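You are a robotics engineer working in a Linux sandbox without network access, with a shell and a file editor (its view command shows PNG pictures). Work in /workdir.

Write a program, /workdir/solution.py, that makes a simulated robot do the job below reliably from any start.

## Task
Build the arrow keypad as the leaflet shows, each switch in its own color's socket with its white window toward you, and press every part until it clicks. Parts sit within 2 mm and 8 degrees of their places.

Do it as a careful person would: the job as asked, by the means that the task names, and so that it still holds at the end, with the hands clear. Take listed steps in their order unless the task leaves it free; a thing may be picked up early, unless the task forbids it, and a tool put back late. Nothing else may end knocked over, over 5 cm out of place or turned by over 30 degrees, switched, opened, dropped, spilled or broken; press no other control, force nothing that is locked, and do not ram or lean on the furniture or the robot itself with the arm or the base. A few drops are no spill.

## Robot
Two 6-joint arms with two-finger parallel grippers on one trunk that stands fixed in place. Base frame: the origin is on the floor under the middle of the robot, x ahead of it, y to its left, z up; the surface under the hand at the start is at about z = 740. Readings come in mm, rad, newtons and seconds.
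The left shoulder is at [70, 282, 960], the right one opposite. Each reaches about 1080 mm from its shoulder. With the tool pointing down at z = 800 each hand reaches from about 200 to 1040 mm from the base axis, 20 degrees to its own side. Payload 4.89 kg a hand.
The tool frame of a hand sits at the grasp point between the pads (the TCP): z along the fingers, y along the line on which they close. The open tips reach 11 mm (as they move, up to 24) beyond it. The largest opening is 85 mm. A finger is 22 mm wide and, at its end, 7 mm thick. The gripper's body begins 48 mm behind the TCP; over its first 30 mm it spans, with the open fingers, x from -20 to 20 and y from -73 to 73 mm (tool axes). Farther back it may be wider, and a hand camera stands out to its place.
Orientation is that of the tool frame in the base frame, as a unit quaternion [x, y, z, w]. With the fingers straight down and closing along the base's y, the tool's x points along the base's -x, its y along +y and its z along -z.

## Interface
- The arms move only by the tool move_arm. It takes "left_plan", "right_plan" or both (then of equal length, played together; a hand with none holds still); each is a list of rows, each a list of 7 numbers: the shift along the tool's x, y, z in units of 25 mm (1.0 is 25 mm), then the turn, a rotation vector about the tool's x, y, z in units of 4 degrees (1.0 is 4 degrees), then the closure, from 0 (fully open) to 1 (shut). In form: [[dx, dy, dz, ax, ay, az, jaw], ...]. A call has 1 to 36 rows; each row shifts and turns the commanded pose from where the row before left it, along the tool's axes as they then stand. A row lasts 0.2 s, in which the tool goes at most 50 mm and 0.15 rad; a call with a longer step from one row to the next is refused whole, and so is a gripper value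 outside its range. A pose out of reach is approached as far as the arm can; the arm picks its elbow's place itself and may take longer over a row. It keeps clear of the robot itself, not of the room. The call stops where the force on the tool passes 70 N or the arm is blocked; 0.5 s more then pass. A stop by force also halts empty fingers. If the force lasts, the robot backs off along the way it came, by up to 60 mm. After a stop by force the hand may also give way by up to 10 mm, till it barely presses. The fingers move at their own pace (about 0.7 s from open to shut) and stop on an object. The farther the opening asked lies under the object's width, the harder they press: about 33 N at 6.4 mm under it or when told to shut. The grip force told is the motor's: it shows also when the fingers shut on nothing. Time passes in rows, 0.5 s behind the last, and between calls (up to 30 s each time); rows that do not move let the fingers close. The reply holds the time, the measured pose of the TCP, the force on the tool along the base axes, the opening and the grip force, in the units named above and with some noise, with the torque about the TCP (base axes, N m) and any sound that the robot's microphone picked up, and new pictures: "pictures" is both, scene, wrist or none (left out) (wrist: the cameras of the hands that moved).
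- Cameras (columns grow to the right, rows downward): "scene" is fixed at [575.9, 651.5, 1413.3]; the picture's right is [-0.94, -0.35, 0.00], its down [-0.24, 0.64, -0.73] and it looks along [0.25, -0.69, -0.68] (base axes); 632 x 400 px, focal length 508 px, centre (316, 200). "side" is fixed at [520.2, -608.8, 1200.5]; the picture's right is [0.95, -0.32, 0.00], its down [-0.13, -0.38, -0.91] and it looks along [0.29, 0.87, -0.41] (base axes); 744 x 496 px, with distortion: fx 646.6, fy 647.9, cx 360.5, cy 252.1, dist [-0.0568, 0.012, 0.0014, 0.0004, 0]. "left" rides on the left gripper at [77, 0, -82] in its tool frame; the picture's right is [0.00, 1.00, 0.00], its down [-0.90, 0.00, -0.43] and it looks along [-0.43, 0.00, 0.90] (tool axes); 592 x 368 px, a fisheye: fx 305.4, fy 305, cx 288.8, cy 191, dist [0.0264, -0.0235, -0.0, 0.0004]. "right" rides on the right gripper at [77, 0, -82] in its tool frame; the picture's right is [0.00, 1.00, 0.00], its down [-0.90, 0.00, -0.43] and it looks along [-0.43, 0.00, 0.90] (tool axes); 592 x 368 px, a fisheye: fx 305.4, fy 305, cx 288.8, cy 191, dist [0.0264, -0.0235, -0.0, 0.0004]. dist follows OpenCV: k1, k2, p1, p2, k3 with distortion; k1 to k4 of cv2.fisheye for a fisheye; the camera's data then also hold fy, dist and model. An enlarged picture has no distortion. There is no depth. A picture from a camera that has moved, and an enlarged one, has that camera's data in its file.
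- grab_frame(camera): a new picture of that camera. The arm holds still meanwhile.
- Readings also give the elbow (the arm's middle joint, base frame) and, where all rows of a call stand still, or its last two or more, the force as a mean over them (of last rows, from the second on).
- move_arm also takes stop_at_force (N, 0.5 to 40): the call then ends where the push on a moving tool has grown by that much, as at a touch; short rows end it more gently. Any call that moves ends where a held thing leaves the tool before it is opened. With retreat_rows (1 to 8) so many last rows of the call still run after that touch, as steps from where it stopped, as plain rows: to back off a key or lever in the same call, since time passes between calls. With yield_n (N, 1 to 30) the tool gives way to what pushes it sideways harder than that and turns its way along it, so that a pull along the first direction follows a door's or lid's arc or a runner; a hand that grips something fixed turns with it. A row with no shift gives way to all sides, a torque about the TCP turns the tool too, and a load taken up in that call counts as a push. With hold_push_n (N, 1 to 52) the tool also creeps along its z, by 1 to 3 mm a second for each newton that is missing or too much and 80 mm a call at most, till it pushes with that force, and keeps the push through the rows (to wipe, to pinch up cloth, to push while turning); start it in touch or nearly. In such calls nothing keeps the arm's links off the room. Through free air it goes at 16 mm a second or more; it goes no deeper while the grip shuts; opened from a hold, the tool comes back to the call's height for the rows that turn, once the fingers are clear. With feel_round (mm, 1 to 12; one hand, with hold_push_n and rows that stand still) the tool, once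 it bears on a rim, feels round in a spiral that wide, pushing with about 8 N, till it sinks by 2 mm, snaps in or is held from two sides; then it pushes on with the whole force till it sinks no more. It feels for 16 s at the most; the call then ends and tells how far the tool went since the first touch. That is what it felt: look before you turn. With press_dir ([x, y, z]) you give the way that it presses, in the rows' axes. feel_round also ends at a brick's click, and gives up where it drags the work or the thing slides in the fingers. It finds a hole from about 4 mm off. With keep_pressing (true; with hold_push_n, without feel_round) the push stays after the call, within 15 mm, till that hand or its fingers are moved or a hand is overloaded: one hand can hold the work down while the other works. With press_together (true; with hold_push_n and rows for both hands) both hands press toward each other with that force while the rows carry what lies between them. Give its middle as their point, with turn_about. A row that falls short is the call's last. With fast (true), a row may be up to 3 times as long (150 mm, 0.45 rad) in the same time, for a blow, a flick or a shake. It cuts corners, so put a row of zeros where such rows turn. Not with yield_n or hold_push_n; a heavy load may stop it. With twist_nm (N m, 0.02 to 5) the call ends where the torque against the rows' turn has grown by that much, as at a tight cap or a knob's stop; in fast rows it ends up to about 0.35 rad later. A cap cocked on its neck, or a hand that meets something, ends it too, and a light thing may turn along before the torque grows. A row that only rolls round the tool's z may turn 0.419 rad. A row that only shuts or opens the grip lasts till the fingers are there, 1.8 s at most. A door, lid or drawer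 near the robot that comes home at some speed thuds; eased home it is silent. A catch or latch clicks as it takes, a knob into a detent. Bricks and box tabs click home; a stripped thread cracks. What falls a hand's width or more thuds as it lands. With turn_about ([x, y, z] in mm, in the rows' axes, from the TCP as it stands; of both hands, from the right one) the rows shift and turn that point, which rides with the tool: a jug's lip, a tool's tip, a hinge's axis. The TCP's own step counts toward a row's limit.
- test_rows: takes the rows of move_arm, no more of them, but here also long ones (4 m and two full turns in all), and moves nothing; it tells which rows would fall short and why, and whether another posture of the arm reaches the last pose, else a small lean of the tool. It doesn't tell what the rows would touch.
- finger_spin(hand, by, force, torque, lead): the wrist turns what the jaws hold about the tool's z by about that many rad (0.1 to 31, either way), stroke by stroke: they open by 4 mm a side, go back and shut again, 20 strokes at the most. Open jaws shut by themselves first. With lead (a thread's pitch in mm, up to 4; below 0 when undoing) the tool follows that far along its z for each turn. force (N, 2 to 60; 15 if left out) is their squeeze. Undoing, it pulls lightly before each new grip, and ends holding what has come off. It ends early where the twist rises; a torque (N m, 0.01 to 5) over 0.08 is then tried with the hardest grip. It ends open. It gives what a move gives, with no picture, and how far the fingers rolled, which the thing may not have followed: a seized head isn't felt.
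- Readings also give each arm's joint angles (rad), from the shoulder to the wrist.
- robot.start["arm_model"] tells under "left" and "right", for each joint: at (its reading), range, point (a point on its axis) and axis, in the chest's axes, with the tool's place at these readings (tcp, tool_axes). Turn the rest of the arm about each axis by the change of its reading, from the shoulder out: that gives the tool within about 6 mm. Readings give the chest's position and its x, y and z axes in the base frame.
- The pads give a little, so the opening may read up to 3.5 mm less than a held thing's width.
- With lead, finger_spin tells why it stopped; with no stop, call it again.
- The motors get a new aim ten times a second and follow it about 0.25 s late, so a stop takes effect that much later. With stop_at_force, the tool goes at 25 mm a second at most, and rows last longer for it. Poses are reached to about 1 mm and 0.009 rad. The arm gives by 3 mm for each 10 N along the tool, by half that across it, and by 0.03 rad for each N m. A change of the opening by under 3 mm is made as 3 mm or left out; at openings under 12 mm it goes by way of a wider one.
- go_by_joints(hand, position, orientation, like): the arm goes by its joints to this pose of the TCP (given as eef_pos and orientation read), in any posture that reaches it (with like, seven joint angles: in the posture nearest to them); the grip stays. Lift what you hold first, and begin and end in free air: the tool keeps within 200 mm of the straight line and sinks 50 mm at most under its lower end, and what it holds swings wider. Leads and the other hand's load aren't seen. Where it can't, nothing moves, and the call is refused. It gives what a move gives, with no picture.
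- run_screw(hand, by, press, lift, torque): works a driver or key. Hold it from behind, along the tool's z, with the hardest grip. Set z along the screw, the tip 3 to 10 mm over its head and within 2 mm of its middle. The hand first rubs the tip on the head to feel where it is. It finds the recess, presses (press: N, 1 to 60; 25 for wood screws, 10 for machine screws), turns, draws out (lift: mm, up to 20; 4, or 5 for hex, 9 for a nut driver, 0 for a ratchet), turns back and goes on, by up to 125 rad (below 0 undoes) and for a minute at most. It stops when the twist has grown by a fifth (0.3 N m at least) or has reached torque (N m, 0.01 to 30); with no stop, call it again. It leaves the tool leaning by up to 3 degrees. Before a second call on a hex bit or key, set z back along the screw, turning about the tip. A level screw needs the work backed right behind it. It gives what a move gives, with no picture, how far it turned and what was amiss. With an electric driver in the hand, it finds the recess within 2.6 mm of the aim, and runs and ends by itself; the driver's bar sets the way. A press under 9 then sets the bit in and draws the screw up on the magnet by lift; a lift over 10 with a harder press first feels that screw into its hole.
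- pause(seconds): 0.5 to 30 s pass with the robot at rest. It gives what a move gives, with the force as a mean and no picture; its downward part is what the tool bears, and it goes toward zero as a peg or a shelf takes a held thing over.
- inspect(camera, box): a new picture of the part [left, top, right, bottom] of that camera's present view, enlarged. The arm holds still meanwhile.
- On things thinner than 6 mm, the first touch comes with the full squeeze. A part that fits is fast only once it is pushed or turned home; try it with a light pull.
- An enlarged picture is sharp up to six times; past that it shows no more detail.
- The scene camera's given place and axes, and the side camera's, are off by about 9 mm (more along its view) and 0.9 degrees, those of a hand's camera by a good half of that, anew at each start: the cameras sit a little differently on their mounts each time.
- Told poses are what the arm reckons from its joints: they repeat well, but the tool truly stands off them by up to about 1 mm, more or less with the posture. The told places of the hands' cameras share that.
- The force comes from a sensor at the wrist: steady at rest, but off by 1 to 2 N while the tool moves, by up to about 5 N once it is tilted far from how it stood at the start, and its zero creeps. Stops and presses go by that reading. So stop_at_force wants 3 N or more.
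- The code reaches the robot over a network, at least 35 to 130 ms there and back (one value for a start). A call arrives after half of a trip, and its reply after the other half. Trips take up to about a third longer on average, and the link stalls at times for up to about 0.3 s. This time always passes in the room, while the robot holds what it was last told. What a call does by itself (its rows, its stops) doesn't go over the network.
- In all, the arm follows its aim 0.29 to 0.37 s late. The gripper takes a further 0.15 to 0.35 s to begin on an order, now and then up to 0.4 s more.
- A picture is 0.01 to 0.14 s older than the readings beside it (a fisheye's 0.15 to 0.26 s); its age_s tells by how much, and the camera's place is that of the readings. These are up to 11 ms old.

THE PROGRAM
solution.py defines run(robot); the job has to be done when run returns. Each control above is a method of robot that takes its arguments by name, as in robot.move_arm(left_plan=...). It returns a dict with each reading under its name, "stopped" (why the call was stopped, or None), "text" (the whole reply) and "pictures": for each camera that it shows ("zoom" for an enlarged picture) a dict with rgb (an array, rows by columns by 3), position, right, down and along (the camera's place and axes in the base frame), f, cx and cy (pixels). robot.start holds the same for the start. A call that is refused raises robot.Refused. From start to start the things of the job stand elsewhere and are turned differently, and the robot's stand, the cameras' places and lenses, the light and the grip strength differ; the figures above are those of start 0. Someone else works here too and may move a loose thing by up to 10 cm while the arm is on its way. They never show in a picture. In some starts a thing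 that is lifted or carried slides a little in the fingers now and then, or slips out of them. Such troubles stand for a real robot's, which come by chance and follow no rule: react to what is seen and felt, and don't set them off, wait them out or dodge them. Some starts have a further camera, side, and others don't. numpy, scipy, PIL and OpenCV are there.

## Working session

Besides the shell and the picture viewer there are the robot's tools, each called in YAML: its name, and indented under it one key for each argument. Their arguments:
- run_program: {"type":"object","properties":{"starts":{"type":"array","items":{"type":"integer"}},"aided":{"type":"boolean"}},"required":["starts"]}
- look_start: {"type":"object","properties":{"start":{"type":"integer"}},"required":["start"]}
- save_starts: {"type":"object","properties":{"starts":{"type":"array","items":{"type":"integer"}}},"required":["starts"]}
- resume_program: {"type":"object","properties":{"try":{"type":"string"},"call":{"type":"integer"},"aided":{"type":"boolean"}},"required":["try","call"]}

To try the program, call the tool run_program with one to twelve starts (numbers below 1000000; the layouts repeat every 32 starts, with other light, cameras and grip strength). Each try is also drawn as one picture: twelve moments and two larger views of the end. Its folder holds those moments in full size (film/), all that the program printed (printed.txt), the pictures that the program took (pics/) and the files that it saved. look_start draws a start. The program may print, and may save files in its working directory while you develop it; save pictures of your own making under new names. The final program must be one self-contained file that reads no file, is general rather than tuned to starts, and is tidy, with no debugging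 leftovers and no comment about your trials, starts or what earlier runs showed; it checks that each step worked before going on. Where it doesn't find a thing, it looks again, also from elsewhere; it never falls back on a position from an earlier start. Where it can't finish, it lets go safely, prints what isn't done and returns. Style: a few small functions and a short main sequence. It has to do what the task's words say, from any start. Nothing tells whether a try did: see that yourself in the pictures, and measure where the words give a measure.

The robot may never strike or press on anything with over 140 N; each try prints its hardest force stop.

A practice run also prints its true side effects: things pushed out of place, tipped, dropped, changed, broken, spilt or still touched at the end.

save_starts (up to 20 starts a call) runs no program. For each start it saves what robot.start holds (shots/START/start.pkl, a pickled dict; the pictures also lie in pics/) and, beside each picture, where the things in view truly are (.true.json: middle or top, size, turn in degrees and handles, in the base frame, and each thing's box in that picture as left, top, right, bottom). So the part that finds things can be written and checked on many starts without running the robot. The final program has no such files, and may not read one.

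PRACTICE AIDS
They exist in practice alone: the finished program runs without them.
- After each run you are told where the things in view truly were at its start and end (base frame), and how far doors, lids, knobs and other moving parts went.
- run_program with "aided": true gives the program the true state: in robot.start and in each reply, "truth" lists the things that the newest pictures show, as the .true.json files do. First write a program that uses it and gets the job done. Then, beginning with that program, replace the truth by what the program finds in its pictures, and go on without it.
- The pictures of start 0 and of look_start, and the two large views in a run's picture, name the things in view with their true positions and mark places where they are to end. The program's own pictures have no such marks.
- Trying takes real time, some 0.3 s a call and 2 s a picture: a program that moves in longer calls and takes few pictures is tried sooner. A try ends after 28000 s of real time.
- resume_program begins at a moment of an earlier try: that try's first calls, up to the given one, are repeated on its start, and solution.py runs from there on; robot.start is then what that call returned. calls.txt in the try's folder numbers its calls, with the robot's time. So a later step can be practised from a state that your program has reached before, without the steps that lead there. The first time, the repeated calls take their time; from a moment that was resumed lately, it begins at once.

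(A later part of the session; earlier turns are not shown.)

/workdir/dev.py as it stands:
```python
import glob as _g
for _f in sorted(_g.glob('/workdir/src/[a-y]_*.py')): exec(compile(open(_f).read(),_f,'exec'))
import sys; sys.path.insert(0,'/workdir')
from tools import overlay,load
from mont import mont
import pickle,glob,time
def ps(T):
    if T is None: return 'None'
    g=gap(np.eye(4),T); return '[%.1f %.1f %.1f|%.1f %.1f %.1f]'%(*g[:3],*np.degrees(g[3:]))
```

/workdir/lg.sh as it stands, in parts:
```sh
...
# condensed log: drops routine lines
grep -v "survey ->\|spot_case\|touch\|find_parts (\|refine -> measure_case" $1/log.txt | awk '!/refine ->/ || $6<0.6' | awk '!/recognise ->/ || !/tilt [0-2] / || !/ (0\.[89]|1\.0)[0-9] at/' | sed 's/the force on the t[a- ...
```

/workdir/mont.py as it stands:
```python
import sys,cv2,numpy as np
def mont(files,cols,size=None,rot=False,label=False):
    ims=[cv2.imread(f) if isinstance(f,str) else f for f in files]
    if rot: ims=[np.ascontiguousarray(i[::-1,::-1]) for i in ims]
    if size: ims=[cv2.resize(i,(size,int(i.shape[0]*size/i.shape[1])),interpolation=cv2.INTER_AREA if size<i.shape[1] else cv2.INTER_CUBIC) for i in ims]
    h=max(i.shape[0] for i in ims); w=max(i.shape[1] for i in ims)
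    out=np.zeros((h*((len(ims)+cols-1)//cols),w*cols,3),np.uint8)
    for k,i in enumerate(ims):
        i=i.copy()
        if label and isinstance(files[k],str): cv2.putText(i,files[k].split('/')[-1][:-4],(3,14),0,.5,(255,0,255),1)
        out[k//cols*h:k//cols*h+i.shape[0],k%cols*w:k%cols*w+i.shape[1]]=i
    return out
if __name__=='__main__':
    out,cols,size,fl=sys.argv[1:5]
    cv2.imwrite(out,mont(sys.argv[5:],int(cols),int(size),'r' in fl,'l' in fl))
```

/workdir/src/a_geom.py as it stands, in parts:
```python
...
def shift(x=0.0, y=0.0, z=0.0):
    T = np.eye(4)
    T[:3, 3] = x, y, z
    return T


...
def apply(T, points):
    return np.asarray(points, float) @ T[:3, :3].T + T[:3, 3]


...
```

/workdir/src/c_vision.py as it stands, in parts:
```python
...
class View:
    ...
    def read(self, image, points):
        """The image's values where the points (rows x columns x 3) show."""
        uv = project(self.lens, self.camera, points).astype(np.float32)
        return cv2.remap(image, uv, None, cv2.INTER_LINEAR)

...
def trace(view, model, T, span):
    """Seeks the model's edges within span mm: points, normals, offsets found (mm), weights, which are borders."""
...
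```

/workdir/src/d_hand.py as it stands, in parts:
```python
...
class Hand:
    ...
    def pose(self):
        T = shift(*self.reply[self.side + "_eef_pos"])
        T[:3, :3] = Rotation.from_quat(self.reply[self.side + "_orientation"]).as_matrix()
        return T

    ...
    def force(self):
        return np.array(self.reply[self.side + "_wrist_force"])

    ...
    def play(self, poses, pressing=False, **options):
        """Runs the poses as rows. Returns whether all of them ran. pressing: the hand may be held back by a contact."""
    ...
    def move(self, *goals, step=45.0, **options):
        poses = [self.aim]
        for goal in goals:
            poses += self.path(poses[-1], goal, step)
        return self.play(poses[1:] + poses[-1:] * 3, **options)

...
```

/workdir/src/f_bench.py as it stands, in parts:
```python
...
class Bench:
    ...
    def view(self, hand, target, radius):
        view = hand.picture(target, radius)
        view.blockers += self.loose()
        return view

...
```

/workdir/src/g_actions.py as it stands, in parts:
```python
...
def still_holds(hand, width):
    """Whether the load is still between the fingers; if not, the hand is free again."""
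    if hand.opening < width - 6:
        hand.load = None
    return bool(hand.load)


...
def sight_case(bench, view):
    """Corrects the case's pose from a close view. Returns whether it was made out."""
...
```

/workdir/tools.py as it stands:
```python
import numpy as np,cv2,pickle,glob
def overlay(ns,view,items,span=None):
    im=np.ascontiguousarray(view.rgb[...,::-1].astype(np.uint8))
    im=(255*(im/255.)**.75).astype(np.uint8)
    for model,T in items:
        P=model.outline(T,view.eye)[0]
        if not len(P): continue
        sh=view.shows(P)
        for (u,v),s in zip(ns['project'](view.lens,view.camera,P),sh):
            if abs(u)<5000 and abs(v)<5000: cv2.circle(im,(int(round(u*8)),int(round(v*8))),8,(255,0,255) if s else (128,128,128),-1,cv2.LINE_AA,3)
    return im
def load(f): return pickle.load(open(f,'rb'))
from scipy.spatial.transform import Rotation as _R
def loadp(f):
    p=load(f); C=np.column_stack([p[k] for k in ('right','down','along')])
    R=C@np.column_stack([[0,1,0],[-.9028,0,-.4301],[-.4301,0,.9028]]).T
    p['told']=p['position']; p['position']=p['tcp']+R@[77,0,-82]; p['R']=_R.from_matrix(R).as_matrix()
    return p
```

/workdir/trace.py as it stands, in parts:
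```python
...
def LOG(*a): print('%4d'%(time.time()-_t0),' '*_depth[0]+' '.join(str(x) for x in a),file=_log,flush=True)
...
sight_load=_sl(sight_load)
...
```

```bash
cd /workdir; for s in 016_start28 016_start1 016_start3 016_start12 015_start24; do echo "== $s"; awk '/==== display/{p=1} /==== blue switch/{p=0} p' runs/$s/log.txt | grep -E "push_in|press |====|pick |H |height_in|LOST|inspect_seat|held change" | sed 's/play -> //; s/the force on the t[a-z]*/force/' | cut -c1-150 | head -60; done
```

```text
== 016_start28
 209 mount ==== display
 209  pick display right w26 slack 18 lean 0 roll -57
 212   refine -> pick found 0.95 d[0.4 -0.1 0.2|0.0 0.1 0.0] k019
 217  pick -> w26.0
 231  push_in r [True, 32] w26.0 F[-4 -3 15] rel [-0.2 0.4 2.7|-0.1 0.2 -0.0]  
 240  push_in r [True, 32] w26.0 F[-2  0 13] rel [0.6 0.6 2.6|0.4 -0.0 -0.0]  
 256  push_in r [True, 32] w26.0 F[-5 -3 20] rel [0.2 0.4 4.6|0.3 -0.1 0.1]  
 262  push_in r [True, 32] w26.0 F[-4 -1 15] rel [0.3 0.1 2.5|0.1 -0.0 -0.0]  
 276  press r [True, 26] w0.0 F[0 0 2] tip [-2.  31.6 14.4] STOP: 15 : force heard: snap
 280  refine -> inspect_seat found 0.88 d[0.1 -0.1 -0.5|-0.2 -0.5 -0.1] k034
 280  height_in_socket -> -0.47
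 280 mount ==== controller
 280  pick controller right w52 slack 18 lean 0 roll -60
 284   refine -> pick found 0.55 d[0.1 -0.0 0.1|0.2 0.1 -0.1] k035
 291  pick -> w52.4
 303  push_in r [True, 32] w52.0 F[-4 -2 14] rel [0.3 0.0 2.1|0.2 0.0 -0.1]  
 325  press r [True, 26] w0.0 F[-1  0  3] tip [-60.1  -0.1  15. ] STOP: 13 : force 
 332  refine -> inspect_seat found 0.61 d[0.0 0.0 2.8|-0.3 -2.2 2.5] k039
 332  height_in_socket -> 2.79
 372  height_in_socket -> 3.21
 380  press l [True, 36] w0.0 F[0 1 4] tip [-59.9   0.8  15.3] STOP: 15 : force 
 383  refine -> inspect_seat found 0.68 d[0.0 0.0 2.8|-0.3 -2.3 2.4] k044
 383  height_in_socket -> 2.79
 389  height_in_socket -> 3.15
 396  press l [True, 36] w0.0 F[-1  0  4] tip [-59.4   0.5  14.9] STOP: 16 : force 
 400  refine -> inspect_seat found 0.47 d[-0.0 -0.1 1.0|0.2 -0.4 0.3] k047
 400  height_in_socket -> 1.01
== 016_start1
 205 mount ==== display
 205  pick display right w26 slack 18 lean 0 roll -86
 212   refine -> pick found 0.93 d[0.0 -0.1 0.1|0.0 0.1 0.0] k019
 217  pick -> w26.0
 227  push_in r [True, 32] w26.0 F[-1  0 15] rel [-0.6 0.3 5.0|0.3 0.2 -0.0]  
 242  push_in r [True, 32] w26.0 F[-5 -2 17] rel [0.1 0.2 4.5|-0.0 0.1 0.0]  
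 246  push_in r [True, 32] w26.0 F[-2  1 14] rel [-0.1 0.2 2.7|-0.0 0.1 0.0]  
 251  push_in r [True, 32] w26.0 F[ 1 -2 10] rel [0.3 0.0 3.3|0.3 -0.2 0.0]  
 266  push_in r [True, 32] w26.0 F[-4 -2 16] rel [-0.4 0.3 4.4|0.0 0.2 0.1]  
 273  push_in r [True, 32] w26.0 F[-2  2 12] rel [-0.3 -0.0 3.4|0.2 0.0 0.1]  
 279  push_in r [True, 32] w26.0 F[ 0 -2 12] rel [0.9 0.3 3.2|0.5 -0.1 -0.1]  
 298  push_in r [20, 2] w26.0 F[ 0 -1  0] rel [2.0 -1.0 2.3|2.1 0.1 -1.0] STOP: 2 : it sank and bears a 
 314  press r [True, 26] w0.0 F[-7 -4 22] tip [ 0.3 31.1 14.1]  heard: snap
 322  refine -> inspect_seat found 0.90 d[0.1 0.0 -0.3|0.0 -0.5 -0.2] k036
 322  height_in_socket -> -0.30
 322 mount ==== controller
 322  pick controller right w21 slack 18 lean 0 roll 22
 328   refine -> pick found 0.91 d[0.2 0.5 0.4|0.0 0.4 -0.0] k037
 335  pick -> w32.8 FAILED
 342  pick controller left w21 slack 18 lean 0 roll -29
 352   refine -> pick found 0.91 d[0.2 -0.1 0.2|-0.1 0.5 0.1] k039
 357  pick -> w20.9
 369  push_in l [True, 32] w20.9 F[-3  2 15] rel [0.0 0.7 3.3|0.0 -0.3 -0.0]  
 375  push_in l [True, 32] w20.9 F[-4  2 14] rel [-0.2 -0.4 3.7|0.2 0.2 -0.0]  
 381  push_in l [True, 32] w20.9 F[-3  2 13] rel [-0.8 -0.7 4.1|0.2 0.2 -0.0]  
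 393  push_in l [True, 32] w20.9 F[ 0  0 15] rel [0.2 0.1 3.1|0.3 0.3 -0.4]  
 407  push_in l [True, 32] w20.9 F[-1  0 14] rel [-0.1 0.3 3.2|0.3 -0.2 0.0]  
 412  push_in l [True, 32] w20.9 F[-3  2 12] rel [-0.6 -0.5 3.5|0.3 0.4 0.0]  
 418  push_in l [True, 32] w20.9 F[-3  4 12] rel [-1.9 -0.9 3.9|0.3 0.6 0.1]  
 430  push_in l [20, 2] w20.9 F[ 1  0 -2] rel [-2.6 -5.4 1.1|1.6 0.4 1.0] STOP: 2 : it sank and bears a heard: snap
 440  refine -> inspect_seat found 0.66 d[-0.0 0.1 1.2|0.0 -0.8 -0.2] k056
 440  height_in_socket -> 1.18
== 016_start3
 221 mount ==== display
 221  pick display right w26 slack 18 lean 0 roll 95
 229   refine -> pick found 0.94 d[0.3 -0.2 0.2|0.1 0.0 0.3] k021
 236  pick -> w26.0
 247  push_in r [True, 32] w26.0 F[-2 -2 14] rel [0.2 0.2 -0.1|0.0 -0.1 0.1]  heard: snap
 253  refine -> inspect_seat found 0.94 d[0.2 0.0 -0.1|-0.1 -0.5 0.1] k025
 253  height_in_socket -> -0.05
 253 mount ==== controller
 253  pick controller right w21 slack 18 lean 0 roll 20
 256   refine -> pick found 0.94 d[0.3 0.1 0.3|0.2 0.3 0.0] k026
 261  pick -> w20.8
 269  push_in r [True, 32] w20.8 F[-6 -5 27] rel [0.2 0.7 4.4|0.6 -0.2 -0.2]  
 272  push_in r [True, 32] w0.0 F[0 0 1] rel [0.2 -0.0 6.8|-0.1 -0.1 -0.2] STOP: 2 : the held thing left 
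 278  still_holds -> LOST w0.0
 302  pick controller left w21 slack 18 lean 4 roll -47
 313   refine -> pick found 0.96 d[0.2 -0.0 0.7|0.1 0.3 0.0] k031
 324  pick -> w32.8 FAILED
 341  height_in_socket -> 4.06
 350  press r [True, 26] w0.0 F[1 0 3] tip [-60.9   0.5  11.1] STOP: 15 : force heard: snap
 355  refine -> inspect_seat found 0.49 d[0.0 -0.1 -0.3|-0.0 -0.3 -0.1] k034
 355  height_in_socket -> -0.29
== 016_start12
 244 mount ==== display
 244  pick display right w26 slack 18 lean 0 roll 81
 251   refine -> pick found 0.99 d[0.2 -0.1 -0.1|0.3 0.3 0.1] k021
 255  pick -> w25.8
 264  push_in r [True, 32] w25.8 F[-4 -3 25] rel [-0.0 0.4 5.6|0.2 -0.0 -0.2]  
 265  push_in r [] w25.8 F[ 0 -1 -3] rel [0.4 -0.2 5.5|0.0 -0.2 -0.0]  heard: snap
 267  push_in r [True, 32] w25.8 F[-2 -2  9] rel [0.8 -0.2 0.5|-0.1 -0.2 -0.0]  
 273  refine -> inspect_seat found 0.91 d[-0.0 -0.0 0.4|0.6 -0.7 -0.2] k025
 273  height_in_socket -> 0.40
 274 mount ==== controller
 274  pick controller right w21 slack 18 lean 15 roll 5
 280   refine -> pick found 0.90 d[1.0 0.7 1.0|-0.2 0.0 0.1] k026
 285  pick -> w20.7
 294  push_in r [True, 32] w20.7 F[ 1 -4 12] rel [0.0 0.5 0.0|0.2 0.1 0.3]  heard: snap
 300  refine -> inspect_seat found 0.59 d[-0.0 0.0 0.3|0.2 0.2 0.9] k030
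 300  height_in_socket -> 0.26
== 015_start24
 206 mount ==== display
 206  pick display left w26 slack 18 lean 0 roll 55
 210   refine -> pick found 0.92 d[0.0 0.2 0.3|0.1 -0.2 0.0] k020
 215  pick -> w25.9
 310  still_holds -> LOST w0.0
 604 mount ==== controller
 604  pick controller left w21 slack 18 lean 0 roll -5
 610   refine -> pick found 0.01 d[-0.4 0.1 -0.1|-0.0 -0.2 -0.1] k051
 610  pick -> w32.4 FAILED
 619  pick controller right w21 slack 18 lean 1 roll -146
 629   refine -> pick found 0.95 d[0.0 -0.7 -0.3|-0.5 -0.3 -0.2] k053
 635  pick -> w20.8
 764  pick controller left w21 slack 18 lean 0 roll -55
 771   refine -> pick found 0.91 d[-0.6 0.6 -0.0|-0.1 0.2 0.2] k066
 776  pick -> w20.8
```

```bash
cd /workdir; rm -rf runs/01[0-5]*/pics; cat > exp1.py <<'EOF'
_push=push_in
def push_in(hand, seat, feel):
    b=_B[0]; part=hand.load; on=inv(b.case.pose)@seat
    offs=[(0,0)]+[(s*d,0) for d in (0.4,0.8,1.2) for s in (1,-1)]+[(0,s*d) for d in (0.4,0.8,1.2) for s in (1,-1)]+[(0,0)]
    for k,(x,y) in enumerate(offs):
        seat=b.case.pose@on
        def tool(h): return seat@shift(x,y,h)@inv(hand.held)
        def rel(): return inv(seat)@hand.pose@hand.held
        for i in range(4):
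            hand.move(tool(part.entry+1.2),step=6)
            if np.hypot(*(rel()[:2,3]-(x,y)))<0.12: break
        a=rel(); f0=hand.force
        hand.move(tool(part.entry-9),step=1,pressing=True,stop_at_force=10)
        c=rel(); tq=hand.reply[hand.side+'_torque']
        hand.move(hand.pose@shift(z=-3.5),step=2); f1=hand.force
        hand.move(tool(part.entry+11),step=6)
        if not still_holds(hand,20): return False
        v=b.view(hand,apply(seat,10*Z),55); h0=hand.held; c0=b.case.pose
        sight_load(hand,v); sight_case(b,v)
        LOG('EXP %s off %.1f %.1f n%d at %s -> %s pull %.1f | held %s case %s'%(part.name[:4],x,y,i+1,a[:2,3].round(2),c[:3,3].round(2),(f1-f0)[2],ps(inv(h0)@hand.held),ps(inv(c0)@b.case.pose)))
    seat=b.case.pose@on; x=y=0
    hand.move(tool(part.entry+1.2),step=6); hand.move(tool(part.entry+1.2),step=6)
    for F in (6,10,14,18,22):
        hand.play([hand.aim]*6,hold_push_n=F); hand.aim=hand.pose
        LOG('EXP hold',F,ps(rel()),hand.force.round(),hand.reply[hand.side+'_torque'],hand.clicks,hand.reply['stopped'])
    LOG('EXP text',hand.reply['text'][:300].replace('\n',' | '))
    return True
EOF
cat > solution.py <<'EOF'
LIMIT, CACHE, ONLY = 900, True, ['display','controller']
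exec(open('/workdir/dev.py').read())
exec(open('/workdir/trace.py').read())
exec(open('/workdir/exp1.py').read())
EOF
```

```text
(no output)
```

run_program:
  starts: [1,3]

```text
start 1: the program ran to its end; ended at 421 s after 255 calls; force stops 0; side effects: none; picture: runs/017_start1/film.png
truly, at the start (base frame, mm): keypad case middle [805.0, -20.0, 766.0], turned -90.0 degrees; purple controller module middle [616.0, 20.0, 747.0], turned -84.0 degrees; display module middle [852.0, -154.0, 756.0], turned -85.0 degrees; blue key switch middle [865.0, 235.0, 749.0], turned -17.0 degrees; red key switch middle [920.0, 10.0, 759.0], turned 85.0 degrees; yellow key switch middle [729.0, 49.0, 759.0], turned -175.0 degrees; green key switch middle [725.0, 152.0, 759.0], turned 77.0 degrees; blue keycap middle [917.0, -167.0, 756.0], turned -152.0 degrees; red keycap middle [936.0, 86.0, 746.0], turned 5.0 degrees; yellow keycap middle [766.0, 275.0, 746.0], turned 163.0 degrees; green keycap middle [595.0, 142.0, 746.0], turned 104.0 degrees; knurled knob middle [645.0, 61.0, 748.0], turned 174.0 degrees; knurled knob middle [705.0, -20.0, 758.0], turned -123.0 degrees; blue serial card middle [733.0, -292.0, 781.0], turned 180.0 degrees; red processor card middle [765.0, -292.0, 781.0], turned 180.0 degrees; white video card middle [797.0, -292.0, 781.0], turned 180.0 degrees
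truly, at the end (base frame, mm): keypad case middle [818.0, -20.0, 766.0], turned -90.0 degrees; purple controller module middle [819.0, 40.0, 779.0], turned -90.0 degrees; display module middle [849.0, -18.0, 779.0], turned -90.0 degrees; blue key switch middle [865.0, 235.0, 749.0], turned -17.0 degrees; red key switch middle [920.0, 10.0, 759.0], turned 85.0 degrees; yellow key switch middle [729.0, 49.0, 759.0], turned -175.0 degrees; green key switch middle [725.0, 152.0, 759.0], turned 77.0 degrees; blue keycap middle [917.0, -167.0, 756.0], turned -152.0 degrees; red keycap middle [936.0, 86.0, 746.0], turned 5.0 degrees; yellow keycap middle [766.0, 275.0, 746.0], turned 163.0 degrees; green keycap middle [595.0, 142.0, 746.0], turned 104.0 degrees; knurled knob middle [645.0, 61.0, 748.0], turned 174.0 degrees; knurled knob middle [705.0, -20.0, 758.0], turned -123.0 degrees
Not done: blue switch, red switch, yellow switch, green switch, blue keycap, red keycap, yellow keycap, green keycap, back knob, front knob

start 3: the program ran to its end; ended at 582 s after 325 calls; force stops 0; side effects: none; picture: runs/017_start3/film.png
truly, at the start (base frame, mm): keypad case middle [480.0, -214.0, 764.0], turned -24.0 degrees; purple controller module middle [703.0, -198.0, 757.0], turned -102.0 degrees; display module middle [692.0, -305.0, 756.0], turned 84.0 degrees; blue key switch middle [694.0, 42.0, 749.0], turned -89.0 degrees; red key switch middle [640.0, -199.0, 759.0], turned -47.0 degrees; yellow key switch middle [433.0, -341.0, 749.0], turned -163.0 degrees; green key switch middle [495.0, -36.0, 759.0], turned -101.0 degrees; blue keycap middle [426.0, 55.0, 746.0], turned 120.0 degrees; red keycap middle [660.0, -129.0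, 756.0], turned -168.0 degrees; yellow keycap middle [629.0, -29.0, 756.0], turned -54.0 degrees; green keycap middle [701.0, -144.0, 756.0], turned 144.0 degrees; knurled knob middle [585.0, -417.0, 758.0], turned -36.0 degrees; knurled knob middle [503.0, -91.0, 758.0], turned 9.0 degrees; blue usb lead middle [540.0, 140.0, 743.0]; blue usb plug middle [642.0, 172.0, 745.0], turned -90.0 degrees; blue usb plug middle [642.0, 108.0, 745.0], turned -90.0 degrees
truly, at the end (base frame, mm): keypad case middle [396.0, -183.0, 756.0], turned -89.0 degrees; purple controller module middle [396.0, -123.0, 769.0], turned -89.0 degrees; display module middle [427.0, -181.0, 769.0], turned -90.0 degrees; blue key switch middle [694.0, 42.0, 749.0], turned -89.0 degrees; red key switch middle [640.0, -199.0, 759.0], turned -47.0 degrees; yellow key switch middle [433.0, -341.0, 749.0], turned -163.0 degrees; green key switch middle [495.0, -36.0, 759.0], turned -101.0 degrees; blue keycap middle [426.0, 55.0, 746.0], turned 120.0 degrees; red keycap middle [660.0, -129.0, 756.0], turned -168.0 degrees; yellow keycap middle [629.0, -29.0, 756.0], turned -54.0 degrees; green keycap middle [701.0, -144.0, 756.0], turned 144.0 degrees; knurled knob middle [585.0, -417.0, 758.0], turned -36.0 degrees; knurled knob middle [503.0, -91.0, 758.0], turned 9.0 degrees; blue serial card middle [533.0, -492.0, 781.0], turned 180.0 degrees; red processor card middle [565.0, -492.0, 781.0], turned 180.0 degrees; white video card middle [597.0, -492.0, 781.0], turned 180.0 degrees
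Not done: blue switch, red switch, yellow switch, green switch, blue keycap, red keycap, yellow keycap, green keycap, back knob, front knob
```

```bash
cd /workdir; for s in 017_start1 017_start3; do echo == $s; grep -E "EXP|pick " runs/$s/log.txt | grep -v "refine" | cut -c6-150 | sed 's/ EXP//; s/  */ /g; s/-0\.0/0/g; s/0\.0\b/0/g'; done
```

```text
== 017_start1
 pick display right w26 slack 18 lean 0 roll -86
 pick -> w26.0
 disp off 0 0 n4 at [-0.28 -0.1 ] -> [-0.21 0.28 4.63] pull -0.4 | held [0 0 0|0 0 0.1] case [0.2 -0.2 0.1|0 0 0
 disp off 0.4 0 n4 at [0.18 0.26] -> [-0.1 0.39 4.52] pull -1.8 | held [0 0 0|0 0.1 0] case [0.2 0 -0.3|0 0 -0.1]
 disp off -0.4 0 n1 at [-0.31 01] -> [-0.23 0.12 3.76] pull -3.0 | held [0 0 0|0.5 -0.2 -0.1] case [0 0 0|0 0 0]
 disp off 0.8 0 n4 at [1. 0.45] -> [0.7 0.35 6.04] pull -0.6 | held [0 0 0|-0.4 0.3 0.1] case [-0.1 5.0 0.2|0 0 0]
 disp off -0.8 0 n4 at [-1.33 0.23] -> [-1.17 0.37 4.63] pull -1.1 | held [0 0 0|-0.1 -0.1 0] case [-0.6 0.2 -0.1|0 0 0.4
 disp off 1.2 0 n4 at [0.77 0.42] -> [ 0.54 -0.34 5.47] pull -1.9 | held [0 0 0|-0.1 0.1 0] case [1.2 0 0.1|0 0 -0.5]
 disp off -1.2 0 n4 at [-1.35 0.42] -> [-1.42 0.7 5.2 ] pull -0.5 | held [0 0 0|0 -0.1 0] case [-1.1 0.3 0|0 0 0.3]
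 disp off 0 0.4 n1 at [02 0.36] -> [-0.21 0.36 5.32] pull -0.2 | held [0 0 -0.1|0 0.1 0] case [0.2 -0.1 -0.2|0 0 0
 disp off 0 -0.4 n4 at [-0.27 -0.61] -> [-0.27 -0.24 4.7 ] pull -0.4 | held [0 0 0|0 0 0] case [-0.1 -0.1 0.3|0 0 0
 disp off 0 0.8 n4 at [04 0.84] -> [-0.27 0.89 5.43] pull -0.7 | held [0 0 0|-0.2 0 0] case [0.2 0.3 -0.2|0 0 0
 disp off 0 -0.8 n4 at [03 -0.43] -> [-0.26 -0.37 4. ] pull -3.5 | held [0 0 0|0.5 -0.1 -0.1] case [0 0 0|0 0 0]
 disp off 0 1.2 n4 at [-0.24 1.83] -> [-0.38 1.43 5.96] pull -0.5 | held [0 0 0|-0.6 0.1 0.2] case [0.8 3.6 0|0 0 -0.4]
 disp off 0 -1.2 n4 at [ 0.15 -0.78] -> [ 0.29 -0.71 5.41] pull -0.4 | held [0 0 0|0.2 0.1 -0.1] case [0.2 -0.1 -0.1|0 0 -0.2]
 disp off 0 0 n4 at [-0.18 0.37] -> [-0.21 0.08 3.78] pull -3.2 | held [0 0 0|0 -0.1 0] case [0.1 3.7 0.2|0 0 0]
 hold 6 [-0.2 0.4 5.3|0 0.2 -0.2] [-1. -0. 5.] [02, 0.01, 0.01] 0 None
 hold 10 [-0.2 0.4 4.9|0 0.2 -0.1] [-3. -2. 11.] [0.13, 0.08, 0.08] 0 None
 hold 14 [-0.3 0.4 4.8|0 0 0] [-4. -2. 14.] [0.09, 0.05, 0.09] 0 None
 hold 18 [-0.4 0.2 4.6|0 0 0] [-6. -3. 17.] [0.08, 0.05, 0.11] 0 None
 hold 22 [-0.5 0.4 -0.4|0 -0.1 -0.1] [-8. -2. 20.] [08, 0.21, 0.05] 1 None
 text time: 204.5 | left_eef_pos: [378.9, 559.9, 1060.5] | left_orientation: [0.002, 1.0, 0, 0.002] | left_wrist_force: [0.2, 0, 0.2] | l
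 pick controller right w21 slack 18 lean 0 roll 22
 pick -> w20.9
 cont off 0 0 n4 at [ 0.15 -0.19] -> [0.04 0.46 3.99] pull -3.2 | held [0 0 -0.1|0.1 0.1 0] case [-0.5 -0.2 -0.1|0.1 0 0.1]
 cont off 0.4 0 n4 at [0.38 0.35] -> [0.23 0.42 4.81] pull -0.8 | held [0 0 -0.1|0 0.1 0] case [0.2 0 -0.1|0 0 0]
 cont off -0.4 0 n4 at [-0.12 0.17] -> [03 0.47 4.53] pull -0.6 | held [0 0 0|0 0 0] case [-0.1 0 0.2|0 0 0]
 cont off 0.8 0 n4 at [0.81 0.05] -> [0.94 0.35 3.65] pull -2.5 | held [0 0 0|0 0 0] case [0.7 -0.5 -0.3|0 0 0.2]
 cont off -0.8 0 n4 at [-0.68 -0.23] -> [-0.48 07 5.81] pull -1.5 | held [0.1 -0.5 0.6|-0.6 -0.2 0.2] case [-0.7 0.2 0.4|0 0 0]
 cont off 1.2 0 n4 at [ 1. -0.12] -> [ 1.05 01 4.92] pull -1.5 | held [-0.1 0.4 -0.6|0.4 -0.2 -0.2] case [1.1 -0.3 -0.3|0 -0.1 0.1]
 cont off -1.2 0 n4 at [-0.95 -0.22] -> [-0.96 0.31 3.85] pull -3.3 | held [0 0.1 -0.1|0.1 -0.1 0] case [-1.9 0.1 0.1|0 0 -0.2]
 cont off 0 0.4 n3 at [07 0.37] -> [08 1. 4.5 ] pull -0.7 | held [0 0 0|0 0.1 0] case [0 0.4 -0.2|0 0 0]
 cont off 0 -0.4 n1 at [ 0. -0.33] -> [-0.2 0.16 4.78] pull -0.7 | held [0 0 0|0 0.1 0] case [-0.1 -0.1 0.2|0 0 0]
 cont off 0 0.8 n4 at [-0.24 0.62] -> [-0.1 1.21 5.17] pull -0.5 | held [0 0 0|-0.1 -0.1 0] case [-0.3 0 0.3|0 0 0]
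 cont off 0 -0.8 n3 at [05 -0.9 ] -> [ 0.24 -0.4 5.45] pull -0.2 | held [0 0 -0.1|0.1 0.1 0] case [0.2 -0.1 -0.4|0 0 0]
 cont off 0 1.2 n1 at [-0.11 1.16] -> [-0.21 1.25 5.29] pull -1.1 | held [0 0 0|0 -0.2 0] case [-0.2 0.1 0.3|0 0 0]
 cont off 0 -1.2 n4 at [-0.62 -1.1 ] -> [-0.52 -0.99 5.37] pull -0.6 | held [0 0 0.1|-0.3 0 0] case [0.2 0 -0.2|0 0 0
 cont off 0 0 n4 at [09 0.53] -> [-0.33 -0.17 5.54] pull -0.3 | held [0 -0.1 0.1|-0.1 -0.1 0] case [0 0.1 -0.1|0 0 0
 hold 6 [-0.4 0 5.3|0.1 -0.1 -0.2] [-1. -1. 6.] [01, 0.04, 0.03] 1 None
 hold 10 [-0.1 0.1 4.1|0.4 -0.1 -0.2] [ 1. -1. 8.] [0.01, 02, 0.01] 1 None
 hold 14 [-0.3 0.3 3.3|0.4 -0.1 -0.2] [-0. -2. 14.] [05, 0.07, 0.01] 1 None
 hold 18 [-0.1 0.2 0|0.3 -0.1 -0.2] [-1. -2. 17.] [04, 0.14, 0.04] 2 None
 hold 22 [-0.1 0.2 -0.2|0.4 -0.1 -0.2] [-3. -3. 23.] [07, 0.15, 0.02] 2 None
 text time: 404.6 | left_eef_pos: [379.0, 559.8, 1060.5] | left_orientation: [0.002, 1.0, 0, 0.002] | left_wrist_force: [0.4, 0.3, 0.3] | l
== 017_start3
pick case left w42 slack 18 lean 5 roll 69
pick -> w42.4
 pick display right w26 slack 18 lean 0 roll 95
 pick -> w26.0
 pick display left w26 slack 18 lean 0 roll -23
 pick -> w26.0
 disp off 0 0 n4 at [-0.14 0.41] -> [03 0.21 5.32] pull -0.1 | held [0 0 0.1|-0.1 -0.4 0.2] case [-0.2 0 0.3|0 0 0]
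 disp off 0.4 0 n4 at [0.11 0.35] -> [0.35 0.28 4.64] pull -0.6 | held [0 0 0|0.1 0 0] case [0.3 -0.1 -0.1|0 0 -0.1]
 disp off -0.4 0 n4 at [-0.24 -0.38] -> [0.08 0.66 5.83] pull -2.5 | held [0.1 0 0|-0.1 0.1 0.1] case [-0.1 0 0.2|0 0 0]
 disp off 0.8 0 n4 at [0.57 0.35] -> [0.82 0.45 4.63] pull -0.1 | held [0 0 0|0 0.1 0] case [0.4 0.1 -0.2|0 0 -0.2]
 disp off -0.8 0 n4 at [-0.81 0.24] -> [-0.94 0.47 5.61] pull 0.1 | held [0 0 0.1|-0.1 -0.1 0.1] case [-0.9 -0.2 0.1|0 0 0.3]
 disp off 1.2 0 n4 at [0.81 0.08] -> [1.07 0.71 5.87] pull -2.5 | held [-0.1 0 0|0.1 -0.1 0] case [1.2 0.1 -0.1|0 0 -0.4]
 disp off -1.2 0 n3 at [-1.29 0.03] -> [-1.31 0.2 5.38] pull -0.8 | held [0 0 0|0 -0.4 0] case [-1.3 -0.1 -0.1|0 0 0.5]
 disp off 0 0.4 n4 at [0.21 0.45] -> [0.01 0.35 5.75] pull -0.5 | held [-0.2 0 -0.2|0 0.2 0] case [-0.3 -0.1 0.2|0 0 0.1]
 disp off 0 -0.4 n4 at [-0.23 -0.45] -> [ 0.04 -0.18 4.01] pull -3.7 | held [0.2 0 0.2|-0.1 0.1 0.1] case [0.2 4.0 -0.1|0 0 -0.2]
 disp off 0 0.8 n4 at [0.34 1.06] -> [0.25 0.57 5.98] pull -1.9 | held [0 0 0.1|0.2 -0.2 0] case [-0.1 0 -0.1|0 0 0]
 disp off 0 -0.8 n1 at [ 0.05 -0.9 ] -> [-0.15 -0.4 5.96] pull -0.3 | held [0 0 0|-0.1 -0.1 0.1] case [0 -0.1 0.2|0 0 0.
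 disp off 0 1.2 n4 at [-0.24 1.4 ] -> [-0.24 1.4 6.89] pull -1.2 | held [-0.1 0 -0.1|0.2 -0.1 0] case [-0.4 -0.1 -0.1|0 0 0.
 disp off 0 -1.2 n1 at [-0.11 -1.2 ] -> [ 0.09 -0.7 6.12] pull -0.1 | held [0.2 0 0.1|-0.3 0.3 0.1] case [0.2 0.1 0.2|0 0 0]
 disp off 0 0 n4 at [09 -0.17] -> [-0.2 0.12 4.39] pull -3.8 | held [0 0 0|0 -0.2 0] case [0.5 4.4 -0.1|0 0 -0.1
 hold 6 [0.2 0.4 5.6|0.4 0.1 0.1] [-0. 2. 5.] [-0.11, 0.02, 04] 0 None
 hold 10 [0.3 0.4 5.4|0.4 0 0] [-2. 3. 11.] [08, 03, 07] 0 None
 hold 14 [0.3 0 3.8|0.4 0.1 0.1] [-2. 2. 12.] [0.1, 0.12, 0.01] 0 None
 hold 18 [0.1 0.3 0.3|0.3 -0.1 0] [-5. 4. 17.] [02, 0.19, 03] 1 None
 hold 22 [0.2 0.3 0.2|0.4 0 0] [-6. 5. 22.] [0.03, 0.22, 03] 1 None
 text time: 377.3 | left_eef_pos: [428.3, -184.9, 793.0] | left_orientation: [-0.706, 0.708, 007, 0.02] | left_wrist_force: [-5.9, 5.1, 21
 pick controller left w21 slack 18 lean 0 roll -23
 pick -> w20.8
 cont off 0 0 n1 at [01 07] -> [0.21 0.44 4.43] pull -1.0 | held [0 0 0|-0.1 0 0] case [-0.5 -0.3 0|0.1 0 0.1]
 cont off 0.4 0 n4 at [ 0.55 -0.12] -> [0.49 0.48 4.34] pull -1.4 | held [0 0 0|0 0 -0.1] case [0.7 0 0.1|0.1 -0.1 0.1]
 cont off -0.4 0 n4 at [-0.44 0.22] -> [-0.44 0.71 3.81] pull -4.3 | held [0 0 0|0.1 0.2 0] case [-2.2 -0.6 0|0 0 0.2
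 cont off 0.8 0 n2 at [ 0.72 07] -> [0.76 0.03 5.75] pull -0.7 | held [0 0 0|0 0 0] case [0.5 0.2 0|0 0 -0.1]
 cont off -0.8 0 n4 at [-0.41 -0.49] -> [-0.32 -0.28 5.71] pull -1.5 | held [0 0 0|0 0 0] case [-0.9 -0.4 0.1|0 0 0.1]
 cont off 1.2 0 n4 at [1.32 0.17] -> [1.16 0.76 5.38] pull 0.2 | held [0 0 0|0 -0.1 0] case [0.9 0.4 0.1|0.1 0 -0.1]
 cont off -1.2 0 n4 at [-1.29 0.24] -> [-1.05 0.12 4.09] pull -1.4 | held [0 0 0|-0.1 0.1 0] case [-1.2 -0.6 0|0 0 0.
 cont off 0 0.4 n2 at [07 0.47] -> [-0.18 0.7 4.93] pull -1.1 | held [0 0 0|0 -0.2 0] case [-0.2 -0.1 -0.1|0 0 0.
 cont off 0 -0.4 n4 at [-0.26 -0.54] -> [-0.21 0.17 6.01] pull 0.2 | held [0 0 0|0 0 0] case [-0.6 0.1 0.3|0 0 0]
 cont off 0 0.8 n4 at [0.19 1.04] -> [0.19 1.13 5.49] pull -0.3 | held [0 0 0|0 -0.1 0] case [0.3 -0.1 -0.4|0 0 0]
 cont off 0 -0.8 n1 at [ 0.02 -0.89] -> [-0.13 -0.29 6.34] pull -1.2 | held [0 0 0|0.1 0.2 0] case [-0.3 0 -0.1|0 0 0
 cont off 0 1.2 n4 at [0.11 1.41] -> [04 1.5 6.2 ] pull 0 | held [0 0 0|0 -0.2 0] case [0.1 0.1 0.3|0 0 0]
 cont off 0 -1.2 n4 at [07 -0.99] -> [ 0.03 -1.83 6.37] pull -0.4 | held [0 0 0|0 0 0] case [-0.3 -0.1 -0.1|0 0 -
 cont off 0 0 n4 at [0.2 0.21] -> [0.09 0.05 5.11] pull 0.2 | held [0 0 0|-0.1 0 0] case [0.3 0.3 0|0 0 0]
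 hold 6 [-0.4 0.1 5.2|0.1 -0.1 -0.1] [-1. 1. 6.] [0.11, 01, 01] 1 None
 hold 10 [-0.4 0.2 4.7|0.3 -0.2 -0.1] [-2. 0. 9.] [04, -0.11, 01] 1 None
 hold 14 [-0.2 0.3 3.3|0.2 -0.1 -0.1] [-3. 3. 14.] [0.11, 02, 03] 1 None
 hold 18 [-0.1 0.5 0|0.1 -0.2 -0.1] [-3. 2. 18.] [0.05, 0.02, 0] 2 None
 hold 22 [-0.1 0.5 -0.2|0.1 -0.2 -0.1] [-4. 3. 22.] [0.09, 0.1, 01] 2 None
 text time: 566.8 | left_eef_pos: [395.6, -122.4, 793.1] | left_orientation: [005, 1.0, 001, 0.003] | left_wrist_force: [-3.5, 2.7, 22.
```

```bash
cd /workdir; for s in 016_start28 016_start1 016_start3; do echo "== $s"; awk '/==== blue switch/{p=1} p' runs/$s/log.txt | grep -E "push_in|press |====" | sed 's/play -> //; s/the force on the t[a-z]*/force/; s/mount ==== //; s/\[True, [0-9]*\] w[0-9.]* //; s/|.*\]/]/; s/STOP.*force/S/; s/heard: //' | cut -c6-100 | awk '/^[a-z]/{printf "\n%s:",$0; next} {printf "%s;",$0}' | sed 's/  */ /g; s/push_in . //g; s/press . F\[[^]]*\]/P/g'; echo; done
```

```text
== 016_start28

blue switch: F[-1 0 5] rel [0.4 -0.3 2.5] ; P tip [ 12.1 -29.9 10.3] S snap;
red switch: F[-1 3 4] rel [0.1 -0.0 1.2] ; P tip [13.1 -7.3 10.1] S snap;
yellow switch: F[1 1 3] rel [-0.1 -0.1 1.3] ; P tip [ -9.4 -30.5 9.7] S snap;
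green switch: F[1 1 3] rel [-0.4 -0.1 1.4] ; P tip [ 34. -29.2 10.1] S snap;
blue keycap: F[-1 1 5] rel [-0.3 -0.5 1.1] ; P tip [ 12.1 -29.8 18.8] S snap;
red keycap: F[0 1 6] rel [-0.2 0.6 1.6] ; P tip [12. -6.8 18.7] S snap;
yellow keycap: F[0 1 5] rel [0.3 -0.2 0.7] ; P tip [ -9.3 -29.2 18.7] S snap;
green keycap: F[0 2 6] rel [0.2 0.2 1.0] ; P tip [ 34.8 -29.2 18.7] S snap;
back knob: F[1 0 1] rel [-0.1 0.6 0.4] ; P tip [64.3 28.8 19.1] S snap;
front knob: F[1 0 1] rel [-0.1 0.1 0.7] ; P tip [ 64.2 -11.4 18.7] S snap;
== 016_start1

blue switch: F[1 0 3] rel [-0.2 0.1 1.5] ; P tip [ 11.6 -28.9 9.8] snap;
red switch: F[-1 0 3] rel [0.2 -0.2 1.2] ; P tip [11.7 -7. 10. ] S snap;
yellow switch: F[-2 -1 3] rel [0.0 0.1 1.2] ; P tip [-10.1 -28.8 9.9] S snap;
green switch: F[-1 0 2] rel [0.1 -0.3 1.2] ; P tip [ 33.7 -29.5 10.3] S snap;
blue keycap: F[0 0 3] rel [-0.1 0.2 0.7] ; P tip [ 11.6 -29.1 18.9] S snap;
red keycap: F[-2 -1 7] rel [0.1 -0.0 2.4] ; P tip [11.8 -7.6 18.5] S snap;
yellow keycap: F[-1 0 7] rel [-0.2 0.4 2.0] ; P tip [ -9.5 -28.3 18.4] S snap;
green keycap: F[-2 0 6] rel [-0.5 0.1 1.8] ; P tip [ 33.4 -29.1 18.7] S snap;
back knob: F[0 0 0] rel [0.2 -0.0 0.4] ; P tip [64.2 29.2 18.9] S snap;
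front knob: F[0 0 1] rel [0.3 0.2 0.6] ; P tip [ 64.1 -11.3 18.8] S snap;
== 016_start3

blue switch: F[ 0 -1 2] rel [-0.2 -0.4 0.5] snap;
red switch: F[0 0 4] rel [-0.4 0.0 1.5] ; P tip [11. -6.6 9.6] S snap;
yellow switch: F[-1 0 0] rel [0.1 0.1 0.9] ; P tip [ -9.8 -30.5 8.9] S snap;
green switch: F[0 0 1] rel [0.5 0.3 1.3] ; P tip [ 34.5 -29.3 9.2] S snap;
blue keycap: F[-1 -1 6] rel [-0.0 0.1 1.0] ; P tip [ 12. -28.8 17.8] S snap;
red keycap: F[-2 -1 10] rel [0.2 -0.1 1.3] ; P tip [12.2 -6.8 18.3] S snap;
yellow keycap: F[-2 2 5] rel [0.1 -0.1 1.1] ; P tip [ -9. -29. 17.8] S snap;
green keycap: F[-2 1 4] rel [0.5 0.2 1.1] ; P tip [ 34.8 -29.6 17.7] S snap;
back knob: F[0 0 2] rel [0.2 0.4 0.7] ; P tip [63.9 28.7 18.5] S snap;
front knob: F[-1 -1 7] rel [0.1 -0.5 1.1] ; P tip [ 64. -12.5 18.6] S snap;
```

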